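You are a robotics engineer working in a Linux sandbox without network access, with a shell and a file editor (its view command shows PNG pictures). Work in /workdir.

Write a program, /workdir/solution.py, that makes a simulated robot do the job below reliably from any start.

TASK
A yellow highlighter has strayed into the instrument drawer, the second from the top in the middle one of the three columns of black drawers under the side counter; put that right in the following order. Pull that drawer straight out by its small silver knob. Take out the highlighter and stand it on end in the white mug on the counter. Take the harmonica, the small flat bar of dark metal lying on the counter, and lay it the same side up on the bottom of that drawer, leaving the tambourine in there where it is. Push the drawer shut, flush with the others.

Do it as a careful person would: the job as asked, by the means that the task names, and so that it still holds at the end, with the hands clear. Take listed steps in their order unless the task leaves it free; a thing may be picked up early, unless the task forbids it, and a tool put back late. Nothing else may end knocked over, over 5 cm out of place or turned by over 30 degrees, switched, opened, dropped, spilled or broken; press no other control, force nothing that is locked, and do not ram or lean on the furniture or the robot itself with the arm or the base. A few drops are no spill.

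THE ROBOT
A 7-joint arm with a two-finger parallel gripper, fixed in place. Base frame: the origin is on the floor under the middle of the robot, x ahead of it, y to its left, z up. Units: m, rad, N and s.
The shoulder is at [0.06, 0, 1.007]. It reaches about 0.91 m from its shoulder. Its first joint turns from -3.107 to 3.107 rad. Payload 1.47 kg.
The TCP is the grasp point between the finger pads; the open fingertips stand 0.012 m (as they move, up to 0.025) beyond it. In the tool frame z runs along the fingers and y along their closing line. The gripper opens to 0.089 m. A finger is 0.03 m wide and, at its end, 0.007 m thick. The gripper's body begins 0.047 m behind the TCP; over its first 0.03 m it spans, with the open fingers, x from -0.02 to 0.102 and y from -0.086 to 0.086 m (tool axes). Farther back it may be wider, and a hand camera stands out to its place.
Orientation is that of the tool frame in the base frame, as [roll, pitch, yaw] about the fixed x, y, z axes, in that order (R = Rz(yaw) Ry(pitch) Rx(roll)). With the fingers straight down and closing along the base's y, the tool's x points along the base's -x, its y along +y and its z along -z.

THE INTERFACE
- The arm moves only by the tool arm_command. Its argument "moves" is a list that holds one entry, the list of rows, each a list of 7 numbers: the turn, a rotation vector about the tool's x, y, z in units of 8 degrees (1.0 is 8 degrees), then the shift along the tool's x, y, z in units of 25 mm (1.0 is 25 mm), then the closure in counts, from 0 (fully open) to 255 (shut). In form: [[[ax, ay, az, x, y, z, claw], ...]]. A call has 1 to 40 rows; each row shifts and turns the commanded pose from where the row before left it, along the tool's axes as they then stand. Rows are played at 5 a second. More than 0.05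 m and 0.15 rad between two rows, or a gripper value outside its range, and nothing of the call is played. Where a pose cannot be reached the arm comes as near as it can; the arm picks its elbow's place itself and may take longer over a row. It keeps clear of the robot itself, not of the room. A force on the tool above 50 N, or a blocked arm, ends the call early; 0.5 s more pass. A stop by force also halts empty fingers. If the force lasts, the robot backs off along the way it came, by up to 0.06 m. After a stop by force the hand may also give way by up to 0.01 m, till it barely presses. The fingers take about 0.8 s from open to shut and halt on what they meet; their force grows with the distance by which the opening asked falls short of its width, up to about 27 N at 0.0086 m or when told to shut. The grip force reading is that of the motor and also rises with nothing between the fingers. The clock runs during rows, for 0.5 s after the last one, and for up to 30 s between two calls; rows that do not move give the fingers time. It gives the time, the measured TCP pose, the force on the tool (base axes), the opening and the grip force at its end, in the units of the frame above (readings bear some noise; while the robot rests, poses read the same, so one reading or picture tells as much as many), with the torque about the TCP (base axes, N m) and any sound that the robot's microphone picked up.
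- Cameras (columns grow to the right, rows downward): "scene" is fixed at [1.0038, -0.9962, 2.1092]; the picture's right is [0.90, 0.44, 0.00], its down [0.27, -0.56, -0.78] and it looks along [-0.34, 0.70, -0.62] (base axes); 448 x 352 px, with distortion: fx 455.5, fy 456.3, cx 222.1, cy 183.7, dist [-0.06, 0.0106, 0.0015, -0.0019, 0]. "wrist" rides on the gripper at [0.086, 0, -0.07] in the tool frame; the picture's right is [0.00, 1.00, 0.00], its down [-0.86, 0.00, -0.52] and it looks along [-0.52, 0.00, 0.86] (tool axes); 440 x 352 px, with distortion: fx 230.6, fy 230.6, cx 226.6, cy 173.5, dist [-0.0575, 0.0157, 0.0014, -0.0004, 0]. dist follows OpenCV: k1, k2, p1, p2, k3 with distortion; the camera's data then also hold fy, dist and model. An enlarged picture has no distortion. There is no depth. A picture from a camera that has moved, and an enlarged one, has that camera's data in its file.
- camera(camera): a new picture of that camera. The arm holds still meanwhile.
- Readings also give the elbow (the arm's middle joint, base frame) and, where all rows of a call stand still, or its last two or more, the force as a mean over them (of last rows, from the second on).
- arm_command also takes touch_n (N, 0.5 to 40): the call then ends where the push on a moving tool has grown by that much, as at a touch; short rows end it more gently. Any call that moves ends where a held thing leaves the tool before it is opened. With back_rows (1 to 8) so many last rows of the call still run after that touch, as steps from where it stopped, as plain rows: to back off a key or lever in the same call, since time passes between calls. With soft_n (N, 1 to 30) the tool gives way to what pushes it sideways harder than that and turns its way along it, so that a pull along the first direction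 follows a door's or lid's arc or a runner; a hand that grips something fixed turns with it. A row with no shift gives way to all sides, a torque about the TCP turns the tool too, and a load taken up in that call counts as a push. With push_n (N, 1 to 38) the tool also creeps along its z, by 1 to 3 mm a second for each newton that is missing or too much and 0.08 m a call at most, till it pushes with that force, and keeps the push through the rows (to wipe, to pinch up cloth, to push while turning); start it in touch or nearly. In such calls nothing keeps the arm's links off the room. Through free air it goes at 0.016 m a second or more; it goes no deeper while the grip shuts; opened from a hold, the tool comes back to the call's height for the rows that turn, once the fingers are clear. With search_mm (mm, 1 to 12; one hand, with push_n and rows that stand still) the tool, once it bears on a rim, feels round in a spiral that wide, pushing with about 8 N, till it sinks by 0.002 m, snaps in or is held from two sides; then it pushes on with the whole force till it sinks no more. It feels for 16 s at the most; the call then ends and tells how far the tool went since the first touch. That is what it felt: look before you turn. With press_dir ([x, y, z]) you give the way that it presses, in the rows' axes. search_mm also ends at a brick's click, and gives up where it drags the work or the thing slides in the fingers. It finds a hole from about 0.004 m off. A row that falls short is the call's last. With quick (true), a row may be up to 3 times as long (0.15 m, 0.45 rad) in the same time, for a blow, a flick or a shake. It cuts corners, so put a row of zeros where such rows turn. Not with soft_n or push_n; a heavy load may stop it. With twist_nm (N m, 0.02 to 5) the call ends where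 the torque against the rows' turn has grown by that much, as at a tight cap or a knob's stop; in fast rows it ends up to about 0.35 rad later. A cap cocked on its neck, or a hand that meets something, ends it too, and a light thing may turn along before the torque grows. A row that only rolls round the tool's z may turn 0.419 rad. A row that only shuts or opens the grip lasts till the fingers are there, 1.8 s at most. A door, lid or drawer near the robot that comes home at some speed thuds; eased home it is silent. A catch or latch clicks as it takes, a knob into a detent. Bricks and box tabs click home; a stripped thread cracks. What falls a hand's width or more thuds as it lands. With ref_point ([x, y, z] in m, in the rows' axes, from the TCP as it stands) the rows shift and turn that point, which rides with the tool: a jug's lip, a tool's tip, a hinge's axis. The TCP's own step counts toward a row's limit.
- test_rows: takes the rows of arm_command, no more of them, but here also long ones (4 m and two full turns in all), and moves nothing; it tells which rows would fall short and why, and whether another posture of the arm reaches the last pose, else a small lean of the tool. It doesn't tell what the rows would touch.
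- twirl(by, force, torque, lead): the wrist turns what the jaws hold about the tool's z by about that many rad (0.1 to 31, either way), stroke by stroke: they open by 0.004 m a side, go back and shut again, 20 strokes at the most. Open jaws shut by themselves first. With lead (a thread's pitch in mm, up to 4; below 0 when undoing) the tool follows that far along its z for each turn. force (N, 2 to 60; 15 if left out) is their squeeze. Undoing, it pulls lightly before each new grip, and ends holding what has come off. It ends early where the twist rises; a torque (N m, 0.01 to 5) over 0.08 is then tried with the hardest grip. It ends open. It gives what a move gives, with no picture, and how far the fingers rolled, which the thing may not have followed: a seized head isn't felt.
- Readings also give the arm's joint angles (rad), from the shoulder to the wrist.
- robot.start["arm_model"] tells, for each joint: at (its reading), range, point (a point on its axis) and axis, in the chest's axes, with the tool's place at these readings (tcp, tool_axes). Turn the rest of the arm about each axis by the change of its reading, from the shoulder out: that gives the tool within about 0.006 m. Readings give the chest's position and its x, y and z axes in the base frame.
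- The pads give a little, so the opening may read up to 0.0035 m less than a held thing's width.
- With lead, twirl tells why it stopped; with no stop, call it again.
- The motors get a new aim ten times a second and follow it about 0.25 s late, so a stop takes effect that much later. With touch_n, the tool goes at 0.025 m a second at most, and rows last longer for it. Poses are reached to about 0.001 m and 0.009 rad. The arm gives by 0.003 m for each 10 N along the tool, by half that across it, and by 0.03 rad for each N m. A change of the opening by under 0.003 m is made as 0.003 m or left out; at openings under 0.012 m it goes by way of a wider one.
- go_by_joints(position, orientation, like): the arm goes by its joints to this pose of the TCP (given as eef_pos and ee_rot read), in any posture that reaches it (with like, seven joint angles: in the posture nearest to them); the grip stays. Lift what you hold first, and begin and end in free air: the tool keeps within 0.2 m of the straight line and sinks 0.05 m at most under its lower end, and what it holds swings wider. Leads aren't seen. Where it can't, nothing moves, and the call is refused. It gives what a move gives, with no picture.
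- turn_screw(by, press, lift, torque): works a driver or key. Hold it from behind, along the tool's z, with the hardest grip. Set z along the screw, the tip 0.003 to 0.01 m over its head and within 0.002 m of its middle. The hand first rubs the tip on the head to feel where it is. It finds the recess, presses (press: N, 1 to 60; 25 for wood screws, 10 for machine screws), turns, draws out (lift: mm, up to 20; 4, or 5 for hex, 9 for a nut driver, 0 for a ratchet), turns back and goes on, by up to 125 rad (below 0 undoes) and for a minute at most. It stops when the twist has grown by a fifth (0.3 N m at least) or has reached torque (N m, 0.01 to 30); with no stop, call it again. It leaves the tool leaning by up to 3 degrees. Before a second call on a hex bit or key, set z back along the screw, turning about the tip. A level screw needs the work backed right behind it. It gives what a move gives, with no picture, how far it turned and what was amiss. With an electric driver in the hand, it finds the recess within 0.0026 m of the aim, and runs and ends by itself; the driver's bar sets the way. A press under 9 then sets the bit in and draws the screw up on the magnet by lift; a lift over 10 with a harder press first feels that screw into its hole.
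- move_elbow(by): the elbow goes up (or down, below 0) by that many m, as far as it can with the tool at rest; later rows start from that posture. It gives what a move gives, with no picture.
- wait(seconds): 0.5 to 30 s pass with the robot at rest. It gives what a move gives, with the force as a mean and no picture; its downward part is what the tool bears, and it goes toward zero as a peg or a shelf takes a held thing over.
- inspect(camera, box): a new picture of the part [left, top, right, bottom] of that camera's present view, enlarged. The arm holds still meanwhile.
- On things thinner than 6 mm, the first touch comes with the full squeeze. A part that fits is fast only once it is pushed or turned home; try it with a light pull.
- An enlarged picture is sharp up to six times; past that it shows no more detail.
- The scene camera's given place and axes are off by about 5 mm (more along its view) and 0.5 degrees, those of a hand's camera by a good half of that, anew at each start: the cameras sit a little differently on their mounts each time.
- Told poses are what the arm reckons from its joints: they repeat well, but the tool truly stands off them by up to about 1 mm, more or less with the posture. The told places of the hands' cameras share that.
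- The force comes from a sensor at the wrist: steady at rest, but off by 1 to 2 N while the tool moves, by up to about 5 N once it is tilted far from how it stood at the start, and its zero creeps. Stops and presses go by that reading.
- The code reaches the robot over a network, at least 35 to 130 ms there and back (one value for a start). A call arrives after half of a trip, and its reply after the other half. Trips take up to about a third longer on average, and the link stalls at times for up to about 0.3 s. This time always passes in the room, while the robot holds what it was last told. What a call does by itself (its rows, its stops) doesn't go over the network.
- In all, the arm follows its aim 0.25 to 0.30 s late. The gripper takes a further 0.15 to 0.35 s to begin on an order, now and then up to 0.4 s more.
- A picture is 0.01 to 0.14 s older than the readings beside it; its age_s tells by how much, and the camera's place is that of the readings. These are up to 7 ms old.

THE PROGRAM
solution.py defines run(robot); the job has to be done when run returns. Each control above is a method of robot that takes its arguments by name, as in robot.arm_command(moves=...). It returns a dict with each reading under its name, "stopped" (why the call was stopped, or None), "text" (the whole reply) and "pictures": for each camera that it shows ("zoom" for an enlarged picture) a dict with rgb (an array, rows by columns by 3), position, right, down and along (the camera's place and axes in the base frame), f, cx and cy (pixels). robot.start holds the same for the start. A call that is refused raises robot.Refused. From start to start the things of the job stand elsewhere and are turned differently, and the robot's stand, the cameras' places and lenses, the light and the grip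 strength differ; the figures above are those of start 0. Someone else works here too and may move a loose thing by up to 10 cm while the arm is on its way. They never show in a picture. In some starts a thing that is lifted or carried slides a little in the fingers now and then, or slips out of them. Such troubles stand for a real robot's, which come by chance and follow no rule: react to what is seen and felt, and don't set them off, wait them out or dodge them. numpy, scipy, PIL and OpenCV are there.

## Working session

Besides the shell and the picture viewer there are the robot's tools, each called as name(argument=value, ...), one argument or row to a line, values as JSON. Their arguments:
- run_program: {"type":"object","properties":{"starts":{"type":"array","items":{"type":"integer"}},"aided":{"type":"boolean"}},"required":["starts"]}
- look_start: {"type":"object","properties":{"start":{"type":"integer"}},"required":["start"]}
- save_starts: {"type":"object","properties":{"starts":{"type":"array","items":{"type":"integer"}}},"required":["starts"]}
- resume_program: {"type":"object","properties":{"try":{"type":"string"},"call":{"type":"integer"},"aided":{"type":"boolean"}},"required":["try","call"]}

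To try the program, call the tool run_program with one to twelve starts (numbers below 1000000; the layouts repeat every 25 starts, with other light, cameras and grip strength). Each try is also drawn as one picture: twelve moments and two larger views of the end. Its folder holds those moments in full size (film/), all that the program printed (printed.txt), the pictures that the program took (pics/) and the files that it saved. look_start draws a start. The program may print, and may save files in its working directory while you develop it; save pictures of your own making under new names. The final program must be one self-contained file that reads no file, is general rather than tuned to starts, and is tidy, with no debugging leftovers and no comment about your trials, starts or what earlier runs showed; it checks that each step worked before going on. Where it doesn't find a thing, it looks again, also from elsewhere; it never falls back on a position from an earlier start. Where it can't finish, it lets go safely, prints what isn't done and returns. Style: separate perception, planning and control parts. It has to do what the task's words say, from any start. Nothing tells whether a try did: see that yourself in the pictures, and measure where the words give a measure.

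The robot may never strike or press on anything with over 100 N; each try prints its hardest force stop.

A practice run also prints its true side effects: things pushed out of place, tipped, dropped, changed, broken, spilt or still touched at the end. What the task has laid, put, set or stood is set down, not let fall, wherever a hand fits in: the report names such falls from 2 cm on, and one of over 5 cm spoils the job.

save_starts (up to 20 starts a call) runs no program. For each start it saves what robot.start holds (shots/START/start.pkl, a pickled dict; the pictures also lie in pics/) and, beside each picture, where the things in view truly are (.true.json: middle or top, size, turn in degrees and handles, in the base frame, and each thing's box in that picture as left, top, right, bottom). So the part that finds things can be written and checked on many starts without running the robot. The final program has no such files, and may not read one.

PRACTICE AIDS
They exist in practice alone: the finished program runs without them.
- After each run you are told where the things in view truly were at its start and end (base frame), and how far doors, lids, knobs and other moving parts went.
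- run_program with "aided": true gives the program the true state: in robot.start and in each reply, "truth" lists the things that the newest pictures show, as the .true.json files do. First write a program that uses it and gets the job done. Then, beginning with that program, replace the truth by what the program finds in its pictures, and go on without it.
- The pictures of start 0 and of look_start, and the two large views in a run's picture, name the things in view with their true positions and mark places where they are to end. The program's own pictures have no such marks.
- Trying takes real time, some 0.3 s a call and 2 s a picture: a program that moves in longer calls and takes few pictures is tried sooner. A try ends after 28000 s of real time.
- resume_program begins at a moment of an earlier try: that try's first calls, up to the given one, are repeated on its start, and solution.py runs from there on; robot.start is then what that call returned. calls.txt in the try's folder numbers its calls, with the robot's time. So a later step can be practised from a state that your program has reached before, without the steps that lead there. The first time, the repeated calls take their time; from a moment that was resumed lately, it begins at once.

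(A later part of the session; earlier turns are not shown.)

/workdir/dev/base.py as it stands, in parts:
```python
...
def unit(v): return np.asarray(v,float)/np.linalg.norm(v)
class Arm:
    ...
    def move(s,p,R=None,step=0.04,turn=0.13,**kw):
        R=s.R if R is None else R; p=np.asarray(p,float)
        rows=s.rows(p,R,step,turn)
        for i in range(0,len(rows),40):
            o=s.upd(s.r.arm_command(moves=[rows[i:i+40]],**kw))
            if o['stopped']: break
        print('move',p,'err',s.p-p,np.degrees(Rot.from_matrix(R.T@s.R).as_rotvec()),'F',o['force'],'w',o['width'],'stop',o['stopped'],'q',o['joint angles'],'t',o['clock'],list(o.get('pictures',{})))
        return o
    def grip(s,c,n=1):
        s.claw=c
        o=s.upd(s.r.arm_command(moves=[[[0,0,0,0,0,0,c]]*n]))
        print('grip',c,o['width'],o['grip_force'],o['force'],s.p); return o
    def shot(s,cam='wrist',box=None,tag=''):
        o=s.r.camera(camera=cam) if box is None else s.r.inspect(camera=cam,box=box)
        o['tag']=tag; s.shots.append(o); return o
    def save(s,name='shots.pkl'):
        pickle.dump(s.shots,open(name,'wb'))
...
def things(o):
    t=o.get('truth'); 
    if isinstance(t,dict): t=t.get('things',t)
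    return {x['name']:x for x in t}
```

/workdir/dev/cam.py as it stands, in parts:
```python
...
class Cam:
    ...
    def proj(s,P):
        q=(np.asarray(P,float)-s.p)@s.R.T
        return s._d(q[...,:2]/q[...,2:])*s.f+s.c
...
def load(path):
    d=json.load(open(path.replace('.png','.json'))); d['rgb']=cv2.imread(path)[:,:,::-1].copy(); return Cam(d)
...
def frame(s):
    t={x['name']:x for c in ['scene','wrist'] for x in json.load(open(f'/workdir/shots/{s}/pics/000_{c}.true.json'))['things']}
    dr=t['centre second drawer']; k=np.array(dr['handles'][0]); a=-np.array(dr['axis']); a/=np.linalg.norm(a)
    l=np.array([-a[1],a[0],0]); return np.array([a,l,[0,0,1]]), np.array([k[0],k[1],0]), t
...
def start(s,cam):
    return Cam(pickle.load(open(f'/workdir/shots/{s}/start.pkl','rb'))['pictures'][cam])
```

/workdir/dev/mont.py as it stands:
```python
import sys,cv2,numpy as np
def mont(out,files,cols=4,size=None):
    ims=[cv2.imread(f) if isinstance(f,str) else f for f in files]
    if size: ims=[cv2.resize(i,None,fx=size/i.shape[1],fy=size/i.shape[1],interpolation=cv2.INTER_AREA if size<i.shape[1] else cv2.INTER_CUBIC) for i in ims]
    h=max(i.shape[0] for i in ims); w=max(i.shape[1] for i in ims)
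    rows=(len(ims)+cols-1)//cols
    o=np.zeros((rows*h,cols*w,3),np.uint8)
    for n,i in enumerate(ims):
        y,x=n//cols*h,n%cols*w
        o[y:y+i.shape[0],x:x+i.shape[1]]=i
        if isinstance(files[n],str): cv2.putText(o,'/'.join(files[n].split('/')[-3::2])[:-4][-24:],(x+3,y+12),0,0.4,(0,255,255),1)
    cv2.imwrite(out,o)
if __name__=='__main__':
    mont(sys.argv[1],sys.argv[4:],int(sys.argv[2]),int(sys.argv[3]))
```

View /workdir/pics/m.png

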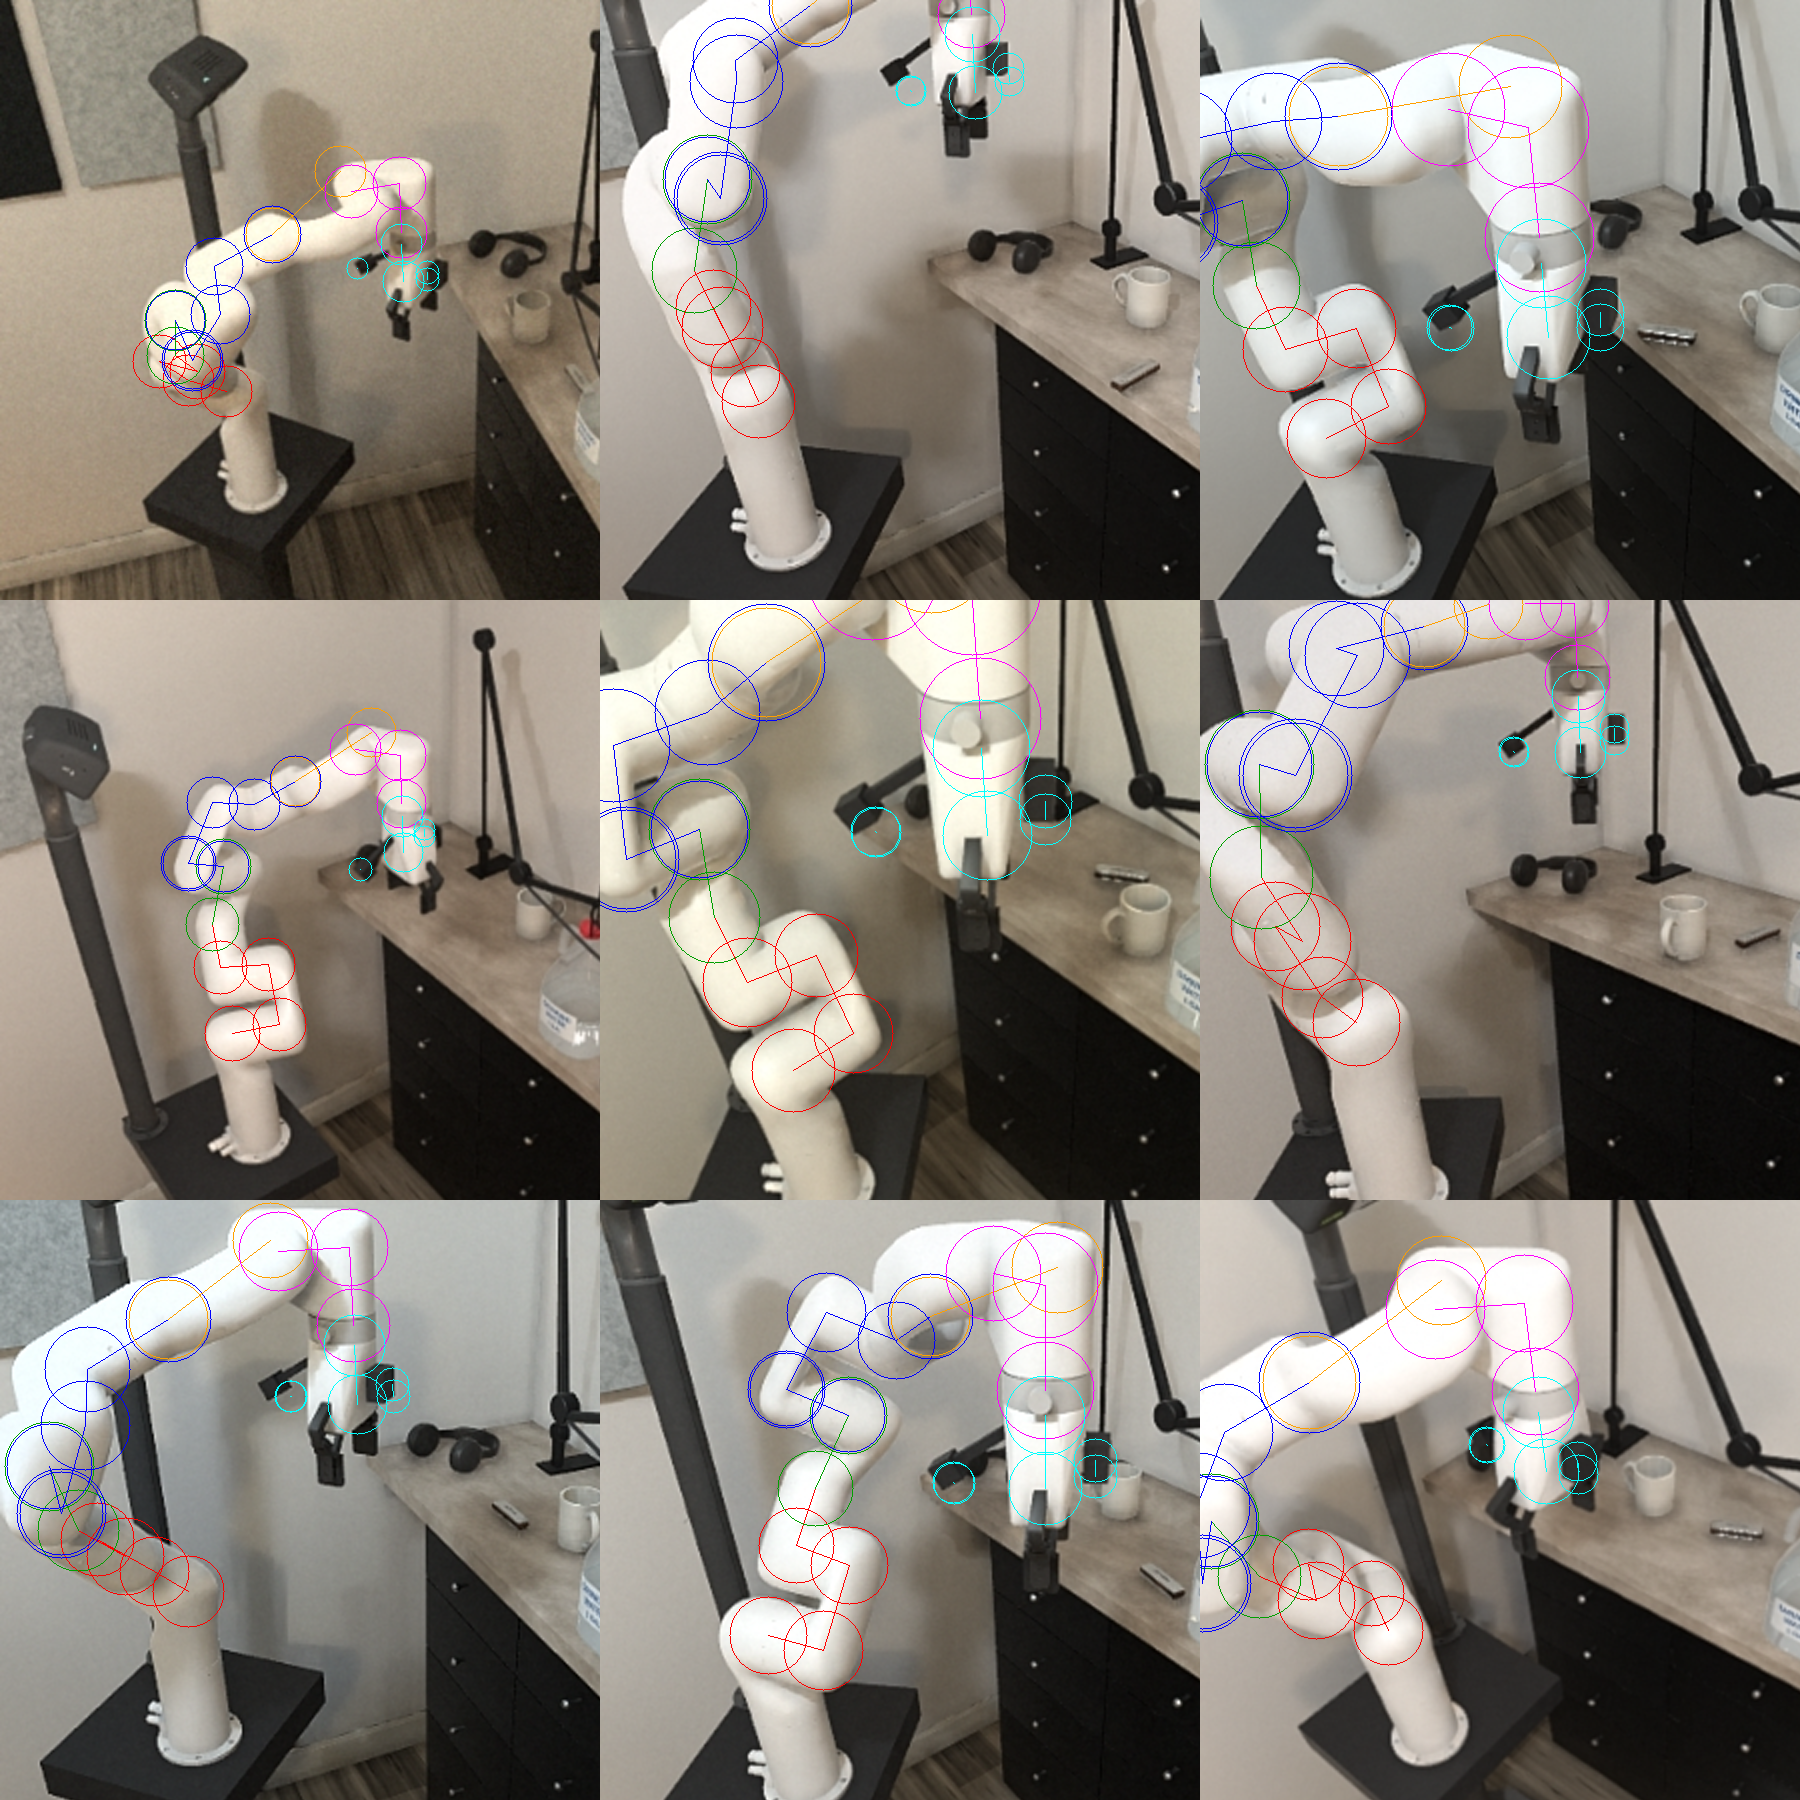

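```bash
cd /workdir; cat > solution.py <<'EOF'
import sys,os
sys.path.insert(0,'/workdir/dev')
from base import *
from cam import Cam
def run(robot):
    A=Arm(robot); c=Cam(robot.start['pictures']['scene'])
    p=np.array([0.36,-0.05,1.15])
    d=unit(p+[0,0,.05]-c.p)
    dn=unit(-Z+d*d[2]); side=np.cross(d,dn)
    def zoom(tag):
        u=c.proj(A.p-A.R[:,2]*0.06); r=0.15*c.f[0]/np.linalg.norm(A.p-c.p)
        A.shot('scene',[int(u[0]-r),int(u[1]-r*.8),int(u[0]+r),int(u[1]+r*.8)],tag)
    R=np.array([np.cross(d,dn),d,dn]).T
    A.move(p,R); zoom('side'); A.grip(255); zoom('side shut')
    R=np.array([-d,np.cross(dn,-d),dn]).T
    A.move(p,R)
    for cl in (255,200,150,100,50,0):
        A.grip(cl); zoom('front%d'%cl); A.shot()
    A.save()
EOF
```

```text
(no output)
```

run_program(
  starts=[1],
  aided=true,
)

```text
start 1: the program ran to its end; ended at 17 s after 23 calls; force stops 0; side effects: none; picture: runs/004_start1/film.png
truly, at the start (base frame, m): centre second drawer middle [0.745, 0.292, 0.547], slid to 0.0 (shut 0.0, open 0.26); mug middle [0.551, 0.54, 0.927], turned 157.0 degrees; harmonica middle [0.558, 0.313, 0.89], turned 53.0 degrees; lid middle [0.727, 0.21, 1.137], turned -45.0 degrees
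truly, at the end (base frame, m): centre second drawer middle [0.745, 0.292, 0.547], slid to 0.0 (shut 0.0, open 0.26); mug middle [0.551, 0.54, 0.927], turned 157.0 degrees; harmonica middle [0.558, 0.313, 0.89], turned 53.0 degrees; lid middle [0.727, 0.21, 1.137], turned -45.0 degrees
truly, parts that move: centre second drawer slides from 0 (shut) to 260 (open) mm: 0 at the start, 0 to 0 on the way, 0 at the end
move [ 0.36 -0.05  1.15] err [-0.0002  0.0008  0.0011] [ 0.0372 -0.09    0.0759] F [0.2, 0.0, 0.0] w 0.0889 stop None q [0.777, -0.73, -0.318, 2.152, -0.679, 1.763, -3.026] t 3.0 []
grip 255 0.0 15.8 [-0.1, 0.1, 0.0] [ 0.3602 -0.0502  1.1508]
move [ 0.36 -0.05  1.15] err [ 0.0005  0.0002 -0.0001] [ 0.0725 -0.2086 46.2558] F [-0.2, 0.1, -0.2] w 0.0 stop None q [2.159, -1.346, -0.496, 2.0, -1.115, 2.728, -3.061] t 8.0 []
grip 255 0.0 16.6 [0.0, 0.1, 0.0] [ 0.3602 -0.0502  1.1502]
grip 200 0.0186 0.1 [0.1, -0.1, -0.1] [ 0.3602 -0.0502  1.1501]
grip 150 0.0369 0.0 [0.0, 0.0, -0.1] [ 0.3602 -0.0502  1.1501]
grip 100 0.054 0.0 [-0.1, 0.0, -0.1] [ 0.3602 -0.0502  1.1501]
grip 50 0.0718 0.1 [0.0, 0.0, 0.0] [ 0.3602 -0.0502  1.1501]
grip 0 0.0889 0.2 [0.1, -0.1, 0.1] [ 0.3602 -0.0502  1.1501]
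```

```bash
cd /workdir; python3 - <<'EOF'
s=open('solution.py').read()
s=s.replace("""    A.move(p,R)
    for cl""","""    o=A.upd(robot.go_by_joints(position=list(p),orientation=list(Rot.from_matrix(R).as_euler('xyz')))); print(o['text'])
    for cl""").replace("    A.save()","""    R=np.array([d,np.cross(dn,d),dn]).T
    o=A.upd(robot.go_by_joints(position=list(p),orientation=list(Rot.from_matrix(R).as_euler('xyz')))); print(o['text'])
    zoom('back')
    A.save()""")
open('solution.py','w').write(s)
EOF
```

```text
(no output)
```

run_program(
  starts=[1],
  aided=true,
)

```text
start 1: the program ran to its end; ended at 24 s after 25 calls; force stops 0; side effects: none; picture: runs/005_start1/film.png
truly, at the start (base frame, m): centre second drawer middle [0.745, 0.292, 0.547], slid to 0.0 (shut 0.0, open 0.26); mug middle [0.551, 0.54, 0.927], turned 157.0 degrees; harmonica middle [0.558, 0.313, 0.89], turned 53.0 degrees; lid middle [0.727, 0.21, 1.137], turned -45.0 degrees
truly, at the end (base frame, m): centre second drawer middle [0.745, 0.292, 0.547], slid to 0.0 (shut 0.0, open 0.26); mug middle [0.551, 0.54, 0.927], turned 157.0 degrees; harmonica middle [0.558, 0.313, 0.89], turned 53.0 degrees; lid middle [0.727, 0.21, 1.137], turned -45.0 degrees
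truly, parts that move: centre second drawer slides from 0 (shut) to 260 (open) mm: 0 at the start, 0 to 0 on the way, 0 at the end
move [ 0.36 -0.05  1.15] err [-0.0002  0.0008  0.0011] [ 0.0372 -0.09    0.0759] F [0.2, 0.0, 0.0] w 0.0889 stop None q [0.777, -0.73, -0.318, 2.152, -0.679, 1.763, -3.026] t 3.0 []
grip 255 0.0 15.8 [-0.1, 0.1, 0.0] [ 0.3602 -0.0502  1.1508]
clock: 11.2
eef_pos: [0.3603, -0.0495, 1.1502]
ee_rot: [3.136, -0.466, -1.248]
force: [-0.1, 0.1, -0.2]
wrist_torque: [0.01, -0.03, 0.0]
width: 0.0
grip_force: 15.8
joint angles: [-0.658, -0.834, 0.49, 2.213, -0.031, 1.435, 0.983]
elbow: [-0.0718, 0.1329, 1.2381]
chest position: [-0.0001, 0.0001, 1.007]
chest axes: [[1.0, 0.0, 0.0], [0.0, 1.0, 0.0], [0.0, 0.0, 1.0]]
grip 255 0.0 15.6 [0.0, 0.1, -0.2] [ 0.3602 -0.0496  1.1501]
grip 200 0.0186 0.1 [-0.2, 0.2, -0.1] [ 0.36   -0.0497  1.1501]
grip 150 0.0369 0.0 [0.1, 0.0, -0.2] [ 0.36   -0.0497  1.1501]
grip 100 0.054 0.0 [-0.1, 0.1, 0.0] [ 0.36   -0.0497  1.1501]
grip 50 0.0718 0.1 [-0.1, 0.1, 0.0] [ 0.36   -0.0497  1.1501]
grip 0 0.0889 0.1 [0.1, 0.1, 0.0] [ 0.36   -0.0497  1.1501]
clock: 24.1
eef_pos: [0.3601, -0.05, 1.1496]
ee_rot: [3.14, 0.468, 1.894]
force: [0.0, -0.1, 0.0]
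wrist_torque: [0.05, -0.02, 0.0]
width: 0.0889
grip_force: 0.1
joint angles: [1.052, -0.806, -0.443, 2.136, -0.784, 1.887, -1.335]
elbow: [-0.009, -0.166, 1.2441]
chest position: [-0.0001, 0.0001, 1.007]
chest axes: [[1.0, 0.0, 0.0], [0.0, 1.0, 0.0], [0.0, 0.0, 1.0]]
```

```bash
cd /workdir/dev; cat > t5.py <<'EOF'
from cam import *
from mont import mont
from scipy.spatial.transform import Rotation as Rot
import glob
S=pickle.load(open(sorted(glob.glob('/workdir/runs/*_start1/shots.pkl'))[-1],'rb'))
ims=[]
for o in S:
    if o['tag'] in ('','front50'): continue
    print(o['tag'],list(o.keys())[:6])
    c=Cam(o['pictures']['zoom']); p=np.array(o['eef_pos']); R=Rot.from_euler('xyz',o['ee_rot']).as_matrix()
    h=0 if 'side' in o['tag'] else 1
    u,z=np.meshgrid((np.arange(480)-240)*.0005,(np.arange(480)-400)*.0005)
    P=p+u[...,None]*R[:,h]+z[...,None]*R[:,2]
    uv=c.proj(P).astype(np.float32)
    im=cv2.remap(c.rgb[:,:,::-1].copy(),uv[...,0],uv[...,1],cv2.INTER_CUBIC)
    im=((im/255.)**.6*255).astype(np.uint8)
    g=im.copy(); g[::40]=(0,0,255); g[:,::40]=(0,0,255); g[400]=(0,255,0); g[:,240]=(0,255,0)
    ims.append(cv2.addWeighted(im,.65,g,.35,0))
mont('/workdir/pics/m.png',ims,4)
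EOF
python3 t5.py
```

```text
side ['stopped', 'text', '3.17 times; it has an f, cx and cy of its own', 'truth', 'pictures', 'tag']Traceback (most recent call last):
  File "/workdir/dev/t5.py", line 10, in <module>
    c=Cam(o['pictures']['zoom']); p=np.array(o['eef_pos']); R=Rot.from_euler('xyz',o['ee_rot']).as_matrix()
                                             ~^^^^^^^^^^^
KeyError: 'eef_pos'
```

View /workdir/pics/m.png

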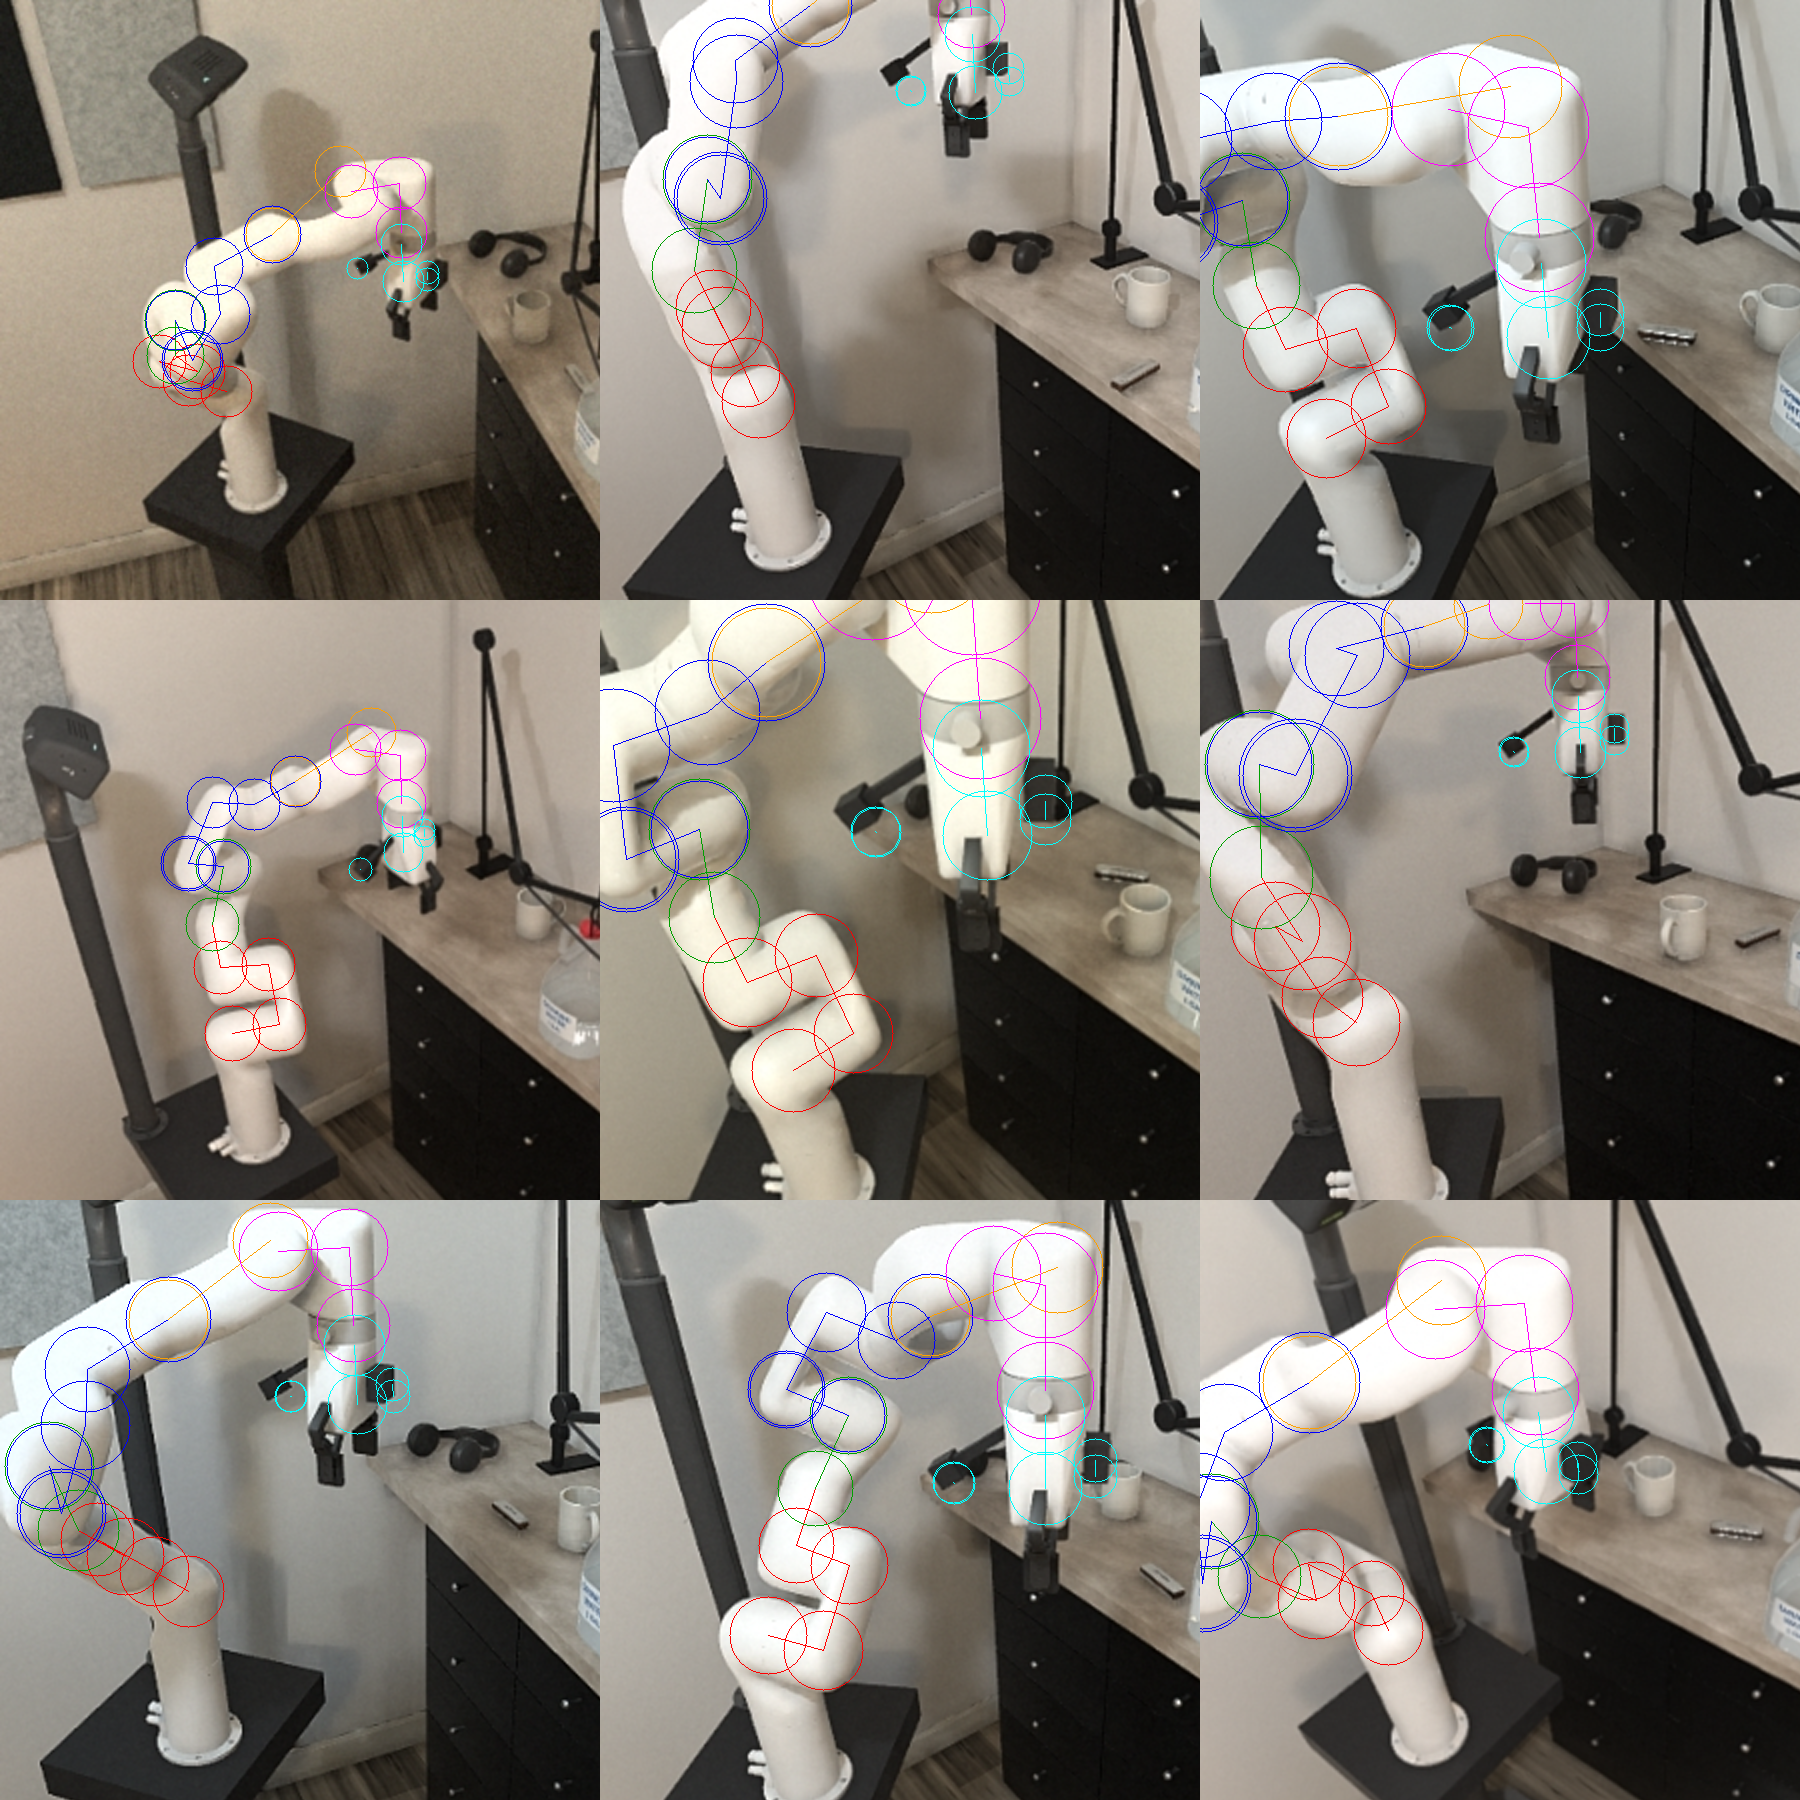

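```bash
cd /workdir/dev; python3 - <<'EOF'
s=open('t5.py').read()
s=s.replace("p=np.array(o['eef_pos']); R=Rot.from_euler('xyz',o['ee_rot']).as_matrix()","""p=np.array([0.36,-0.05,1.15]); Z=np.array([0,0,1.]); unit=lambda v:v/np.linalg.norm(v)
    d=unit(p+[0,0,.05]-c.p); dn=unit(-Z+d*d[2]); R=np.array([np.cross(d,dn),d,dn]).T if 'side' in o['tag'] else np.array([-d,np.cross(dn,-d),dn]).T""").replace("    print(o['tag'],list(o.keys())[:6])\n","")
open('t5.py','w').write(s)
b=open('base.py').read().replace("o['tag']=tag;","o['tag']=tag; o['state']={k:v for k,v in s.o.items() if k!='pictures'};")
open('base.py','w').write(b)
EOF
rm /workdir/pics/m.png; python3 t5.py
```

```text
(no output)
```

View /workdir/pics/m.png

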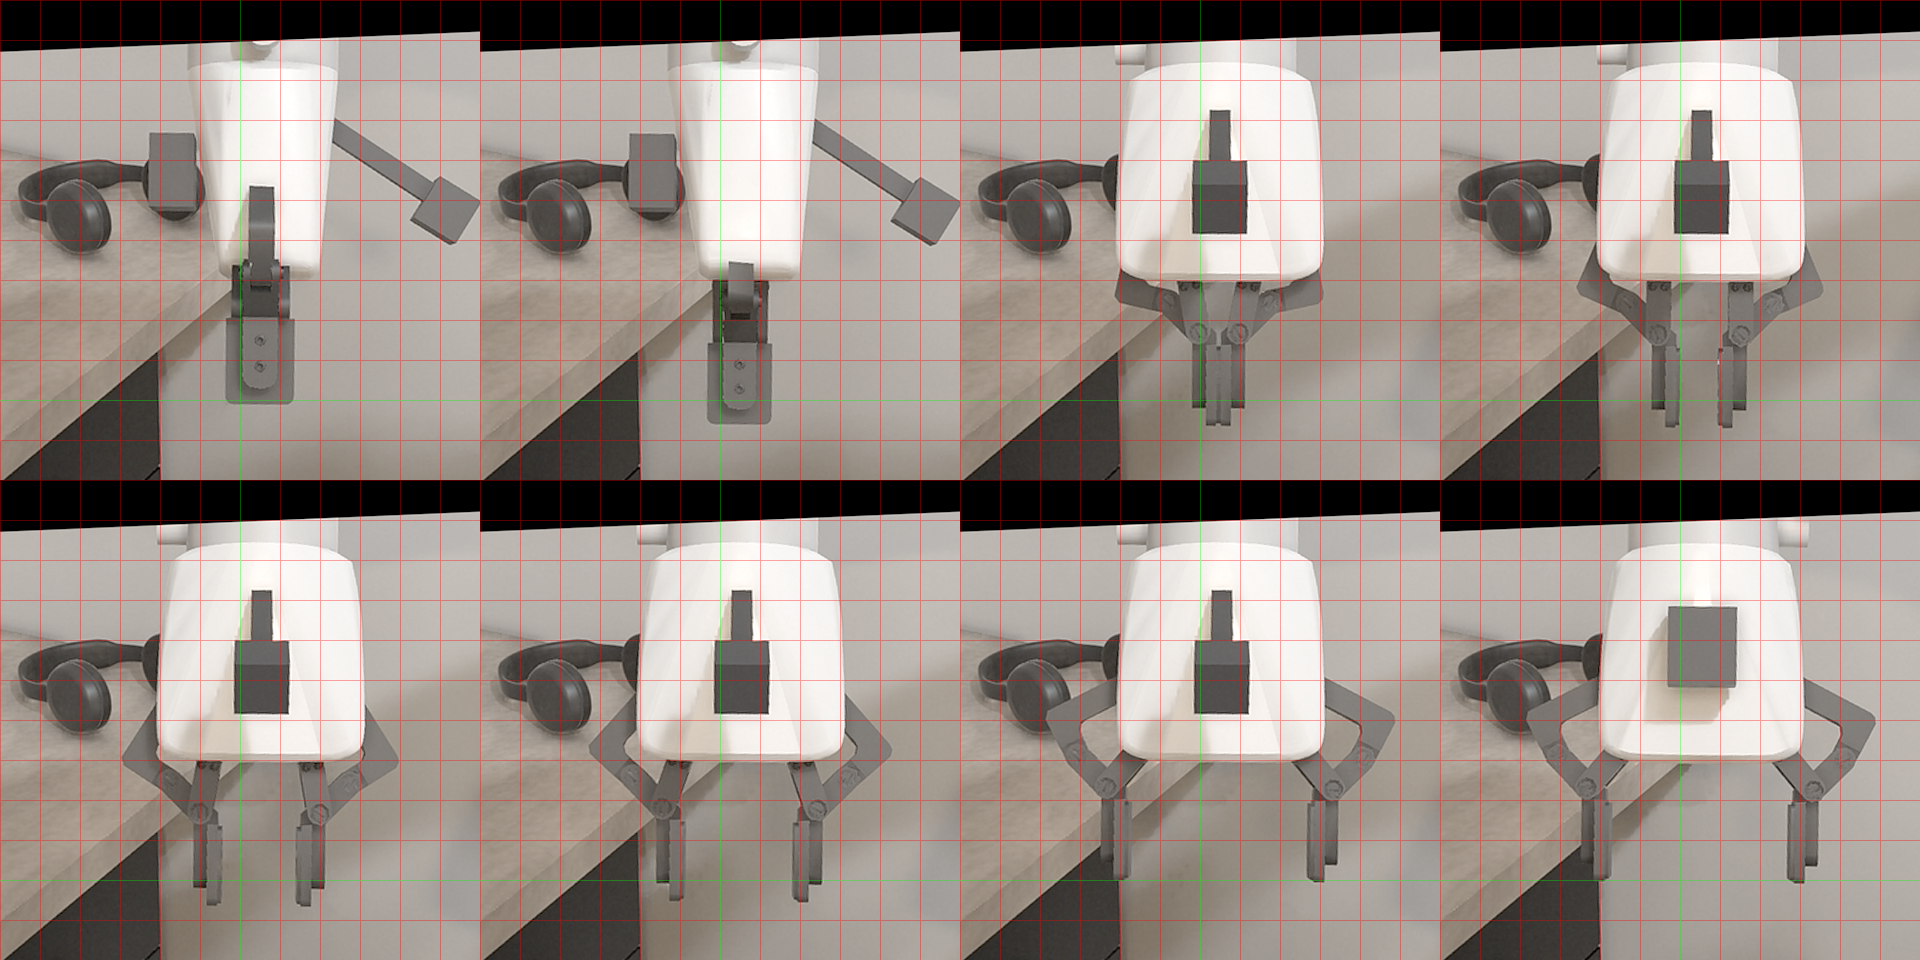

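```bash
mkdir -p /workdir/src; cd /workdir/src; cat > p0_head.py <<'EOF'
"""Swap a stray highlighter in the instrument drawer for the harmonica on the counter.

The parts, in order: geometry helpers, perception, planning, control, and the job itself.

All but the last layer of control works in the cabinet frame. Its origin is on the floor under the
knob of the shut instrument drawer, x points into the cabinet, y to the left along it and z up.
The program finds that frame in its pictures; only the shapes of things are written down here.
"""
import itertools
from dataclasses import dataclass

import cv2
import numpy as np
from scipy import ndimage, optimize
from scipy.spatial.transform import Rotation

# Shapes of the furniture, in metres, in the cabinet frame.
COLUMN_PITCH = 0.395
KNOB_HEIGHTS = (0.753, 0.576, 0.399, 0.222)
KNOB_Z = KNOB_HEIGHTS[1]
FRONT_X = 0.022
COUNTER_Z = 0.88
COUNTER_X = (-0.02, 0.41)
DRAWER_TRAVEL = 0.26
DRAWER_FLOOR_Z = 0.505
DRAWER_TOP_Z = 0.664
DRAWER_HALF_WIDTH = 0.17
DRAWER_FRONT_THICKNESS = 0.03

# Shapes of the loose things.
MUG_RADIUS, MUG_HEIGHT = 0.039, 0.095
HARMONICA_SIZE = (0.102, 0.028, 0.021)

FULL_OPENING = 0.0889
X, Y, Z = np.eye(3)


class Trouble(Exception):
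    """A step cannot be done, or did not work."""


# ======================================================================================
# Geometry
# ======================================================================================

def unit(v):
    v = np.asarray(v, float)
    return v / np.linalg.norm(v, axis=-1, keepdims=True)


def level(angle):
    """The level unit vector at this angle from x."""
    return np.array([np.cos(angle), np.sin(angle), 0.0])


def turn(axis, angle):
    return Rotation.from_rotvec(np.asarray(axis, float) * angle).as_matrix()


def pose(position, axes=np.eye(3)):
    result = np.eye(4)
    result[:3, :3], result[:3, 3] = axes, position
    return result


def shifted(frame, by):
    return pose(frame[:3, 3] + by, frame[:3, :3])


def apply(frame, points):
    return np.asarray(points, float) @ frame[:3, :3].T + frame[:3, 3]


def hand_axes(heading, lean):
    """Fingers leaning from straight down toward a heading, closing level; the camera trails."""
    z = level(heading) * np.sin(lean) - Z * np.cos(lean)
    y = np.cross(Z, level(heading))
    return np.column_stack([np.cross(y, z), y, z])


def poses_between(start, end, step, swing):
    """Poses on the straight way from start (left out) to end, at most step and swing apart."""
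    rotation = Rotation.from_matrix(start[:3, :3].T @ end[:3, :3]).as_rotvec()
    shift = end[:3, 3] - start[:3, 3]
    count = int(np.ceil(max(np.linalg.norm(shift) / step, np.linalg.norm(rotation) / swing, 1)))
    return [pose(start[:3, 3] + shift * t, start[:3, :3] @ turn(rotation, t))
            for t in np.arange(1, count + 1) / count]


EOF
cat > p2_plan.py <<'EOF'
# ======================================================================================
# Planning
# ======================================================================================

def ball_chain(start, end, radius, spacing=None):
    """Balls (x, y, z, radius) that fill a rod."""
    start, end = np.asarray(start, float), np.asarray(end, float)
    count = 1 + int(np.ceil(np.linalg.norm(end - start) / (spacing or radius)))
    return [(*point, radius) for point in np.linspace(start, end, count)]


def fingertip_reach(opening):
    """How far the fingertips stand beyond the TCP; the fingers swing on links."""
    return np.interp(opening, (0, 0.019, 0.037, 0.054, 0.072, 0.089),
                     (0.0237, 0.0247, 0.0242, 0.0222, 0.018, 0.012))


def finger_balls(opening):
    """The two fingers with their links, as balls in the tool frame."""
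    tip, half = fingertip_reach(opening), opening / 2
    link_y = np.interp(opening, (0, 0.037, 0.089), (0.046, 0.063, 0.080))
    link_z = np.interp(opening, (0, 0.037, 0.089), (-0.044, -0.050, -0.068))
    balls = []
    for side in (-1, 1):
        for x in (-0.0125, 0.0125):
            y = side * (half + 0.0035)
            balls += ball_chain((x, y, tip - 0.0035), (x, y, tip - 0.037), 0.0036, 0.009)
        y = side * (half + 0.007)
        balls += ball_chain((0, y, tip - 0.014), (0, y, tip - 0.036), 0.008)
        knuckle = (0, side * (half + 0.011), tip - 0.047)
        balls += [(x, *knuckle[1:], 0.008) for x in (-0.008, 0.008)]
        balls += ball_chain(knuckle, (0, side * link_y, link_z), 0.009, 0.012)[1:]
    return np.array(balls)


def palm_balls():
    """The gripper's body, the block on its back and the camera, as balls in the tool frame."""
    balls = ball_chain((0, -0.034, -0.066), (0, 0.034, -0.066), 0.0245)
    balls += ball_chain((0, -0.025, -0.095), (0, 0.025, -0.095), 0.031)
    balls += ball_chain((0, -0.014, -0.132), (0, 0.014, -0.132), 0.037)
    balls += [(0, 0, -0.168, 0.041), (0, -0.042, -0.165, 0.012)]
    balls += [(-0.04, 0, z, 0.022) for z in (-0.094, -0.11)]
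    balls += [(0.093, 0, -0.083, 0.02)] + ball_chain((0.045, 0, -0.118), (0.07, 0, -0.1), 0.01, 0.013)
    return np.array(balls)


class Kinematics:
    """The arm's joints and the balls that cover its links; works on many postures at once."""

    # (joint that carries it, from, to, radius), in the chest's axes with all joints at zero
    LINKS = (
        (1, (0.06, 0.087, 0.0), (0.06, 0.087, 0.11), 0.053),
        (2, (0.06, 0.0, 0.12), (0.06, 0.0, 0.22), 0.052),
        (2, (0.08, 0.0, 0.26), (0.1125, 0.0, 0.293), 0.053),
        (3, (0.1125, -0.08, 0.293), (0.035, -0.08, 0.38), 0.05),
        (3, (0.035, -0.03, 0.39), (0.035, 0.0, 0.48), 0.048),
        (4, (0.035, -0.015, 0.52), (0.035, -0.065, 0.575), 0.046),
        (4, (0.035, -0.065, 0.61), (0.035, -0.06, 0.6355), 0.044),
        (5, (0.035, 0.0, 0.6355), (-0.041, 0.0, 0.6355), 0.046),
        (5, (-0.041, 0.0, 0.66), (-0.041, 0.0, 0.69), 0.043),
        (5, (0.0, 0.0, 0.675), (0.0, 0.0, 0.675), 0.035),
    )

    def __init__(self, start):
        model = start["arm_model"]
        self.low, self.high = np.array(model["range"]).T
        self.chest = pose(start["chest position"])
        axes, points, undo = [], [], np.eye(4)
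        for axis, point, angle in zip(unit(model["axis"]), np.array(model["point"]), model["at"]):
            axes.append(undo[:3, :3] @ axis)
            points.append(apply(undo, point))
            back = turn(axis, -angle)
            undo = undo @ pose(point - back @ point, back)
        self.axes, self.points = np.array(axes), np.array(points)
        self.crosses = np.array([np.cross(np.eye(3), axis) for axis in self.axes])
        tool_axes = Rotation.from_matrix(np.array(model["tool_axes"]).T).as_matrix()
        self.tool = undo @ pose(model["tcp"], tool_axes)
        balls = [(joint, ball) for joint, *rod in self.LINKS for ball in ball_chain(*rod)]
        self.ball_joints = np.array([joint for joint, _ in balls])
        self.balls = np.array([ball for _, ball in balls])
        self.place_base(np.eye(4))

    def place_base(self, base):
        """Says where the robot's base frame lies in the working frame."""
        self.base = base
        self.root = base @ self.chest

    def links(self, postures):
        angles = np.atleast_2d(postures)[:, :, None, None]
        rotations = (np.eye(3) + np.sin(angles) * self.crosses
                     + (1 - np.cos(angles)) * (self.crosses @ self.crosses))
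        frames = np.zeros((len(angles), 7, 4, 4))
        frames[..., :3, :3], frames[..., 3, 3] = rotations, 1
        frames[..., :3, 3] = self.points - np.einsum("njab,jb->nja", rotations, self.points)
        frames[:, 0] = self.root @ frames[:, 0]
        for joint in range(1, 7):
            frames[:, joint] = frames[:, joint - 1] @ frames[:, joint]
        return frames

    def tcp(self, postures):
        return self.links(postures)[:, 6] @ self.tool

    def solve(self, targets, seeds, rounds=30):
        """The postures nearest the seeds that reach the targets, and which of them do."""
        postures = np.array(np.atleast_2d(seeds), float)
        for _ in range(rounds + 1):
            frames = self.links(postures)
            tool = frames[:, 6] @ self.tool
            rotation = targets[..., :3, :3] @ tool[:, :3, :3].transpose(0, 2, 1)
            error = np.hstack([targets[..., :3, 3] - tool[:, :3, 3],
                               0.3 * Rotation.from_matrix(rotation).as_rotvec()])
            reached = np.linalg.norm(error, axis=1) < 3e-4
            if reached.all():
                break
            axes = np.einsum("njab,jb->nja", frames[..., :3, :3], self.axes)
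            points = np.einsum("njab,jb->nja", frames[..., :3, :3], self.points) + frames[..., :3, 3]
            jacobian = np.concatenate([np.cross(axes, tool[:, None, :3, 3] - points), 0.3 * axes], 2)
            gram = jacobian.transpose(0, 2, 1) @ jacobian + 2e-4 * np.eye(6)
            step = (jacobian @ np.linalg.solve(gram, error[..., None]))[..., 0]
            step /= np.maximum(1, np.abs(step).max(1, keepdims=True) / 0.4)
            postures = np.clip(postures + step * ~reached[:, None], self.low, self.high)
        return postures, reached


EOF
cat > /workdir/dev/t6.py <<'EOF'
import pickle,re
exec(open('/workdir/src/p0_head.py').read()+open('/workdir/src/p2_plan.py').read())
np.set_printoptions(precision=3,suppress=True,linewidth=200)
d=pickle.load(open('/workdir/shots/0/start.pkl','rb')); K=Kinematics(d)
qs=[d['joint angles']]+[eval(m) for m in re.findall(r' q (\[.*?\])',open('/workdir/runs/003_start0/printed.txt').read())]
for a,b in zip(qs,qs[1:]):
    q=np.array([a])
    for T in poses_between(K.tcp(a)[0],K.tcp(b)[0],0.02,0.06): q,ok=K.solve(T,q)
    print(np.array(b),q[0]-b,ok)
EOF
python3 /workdir/dev/t6.py
```

```text
[ 1.59  -1.332 -0.712  2.473 -0.934  1.281 -2.772] [ 0.007 -0.006 -0.    -0.001 -0.006  0.007  0.004] [ True]
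[ 1.438 -1.719 -0.815  2.768 -1.356  0.843 -2.693] [-0.007  0.008 -0.001  0.001  0.006 -0.01  -0.002] [ True]
[ 1.641 -1.119 -0.211  2.777 -1.325  0.801 -1.808] [ 0.015 -0.003 -0.007 -0.001 -0.007  0.012  0.003] [ True]
[ 1.674 -2.016 -0.831  2.571 -1.283  1.138 -3.054] [-0.053  0.052 -0.031  0.004  0.039 -0.063 -0.   ] [False]
[ 1.515 -1.607 -1.316  2.592 -1.464  1.243 -2.944] [ 0.059 -0.206  0.038 -0.003 -0.089  0.197  0.011] [ True]
[ 1.698 -1.578 -2.066  2.391 -2.225  0.574 -2.738] [-0.159 -0.28   0.031  0.044 -0.003  0.239 -0.221] [ True]
[ 2.265 -1.784 -2.136  1.77  -2.508  0.354 -2.407] [-0.149 -0.227  0.099  0.054  0.06   0.16  -0.316] [ True]
```

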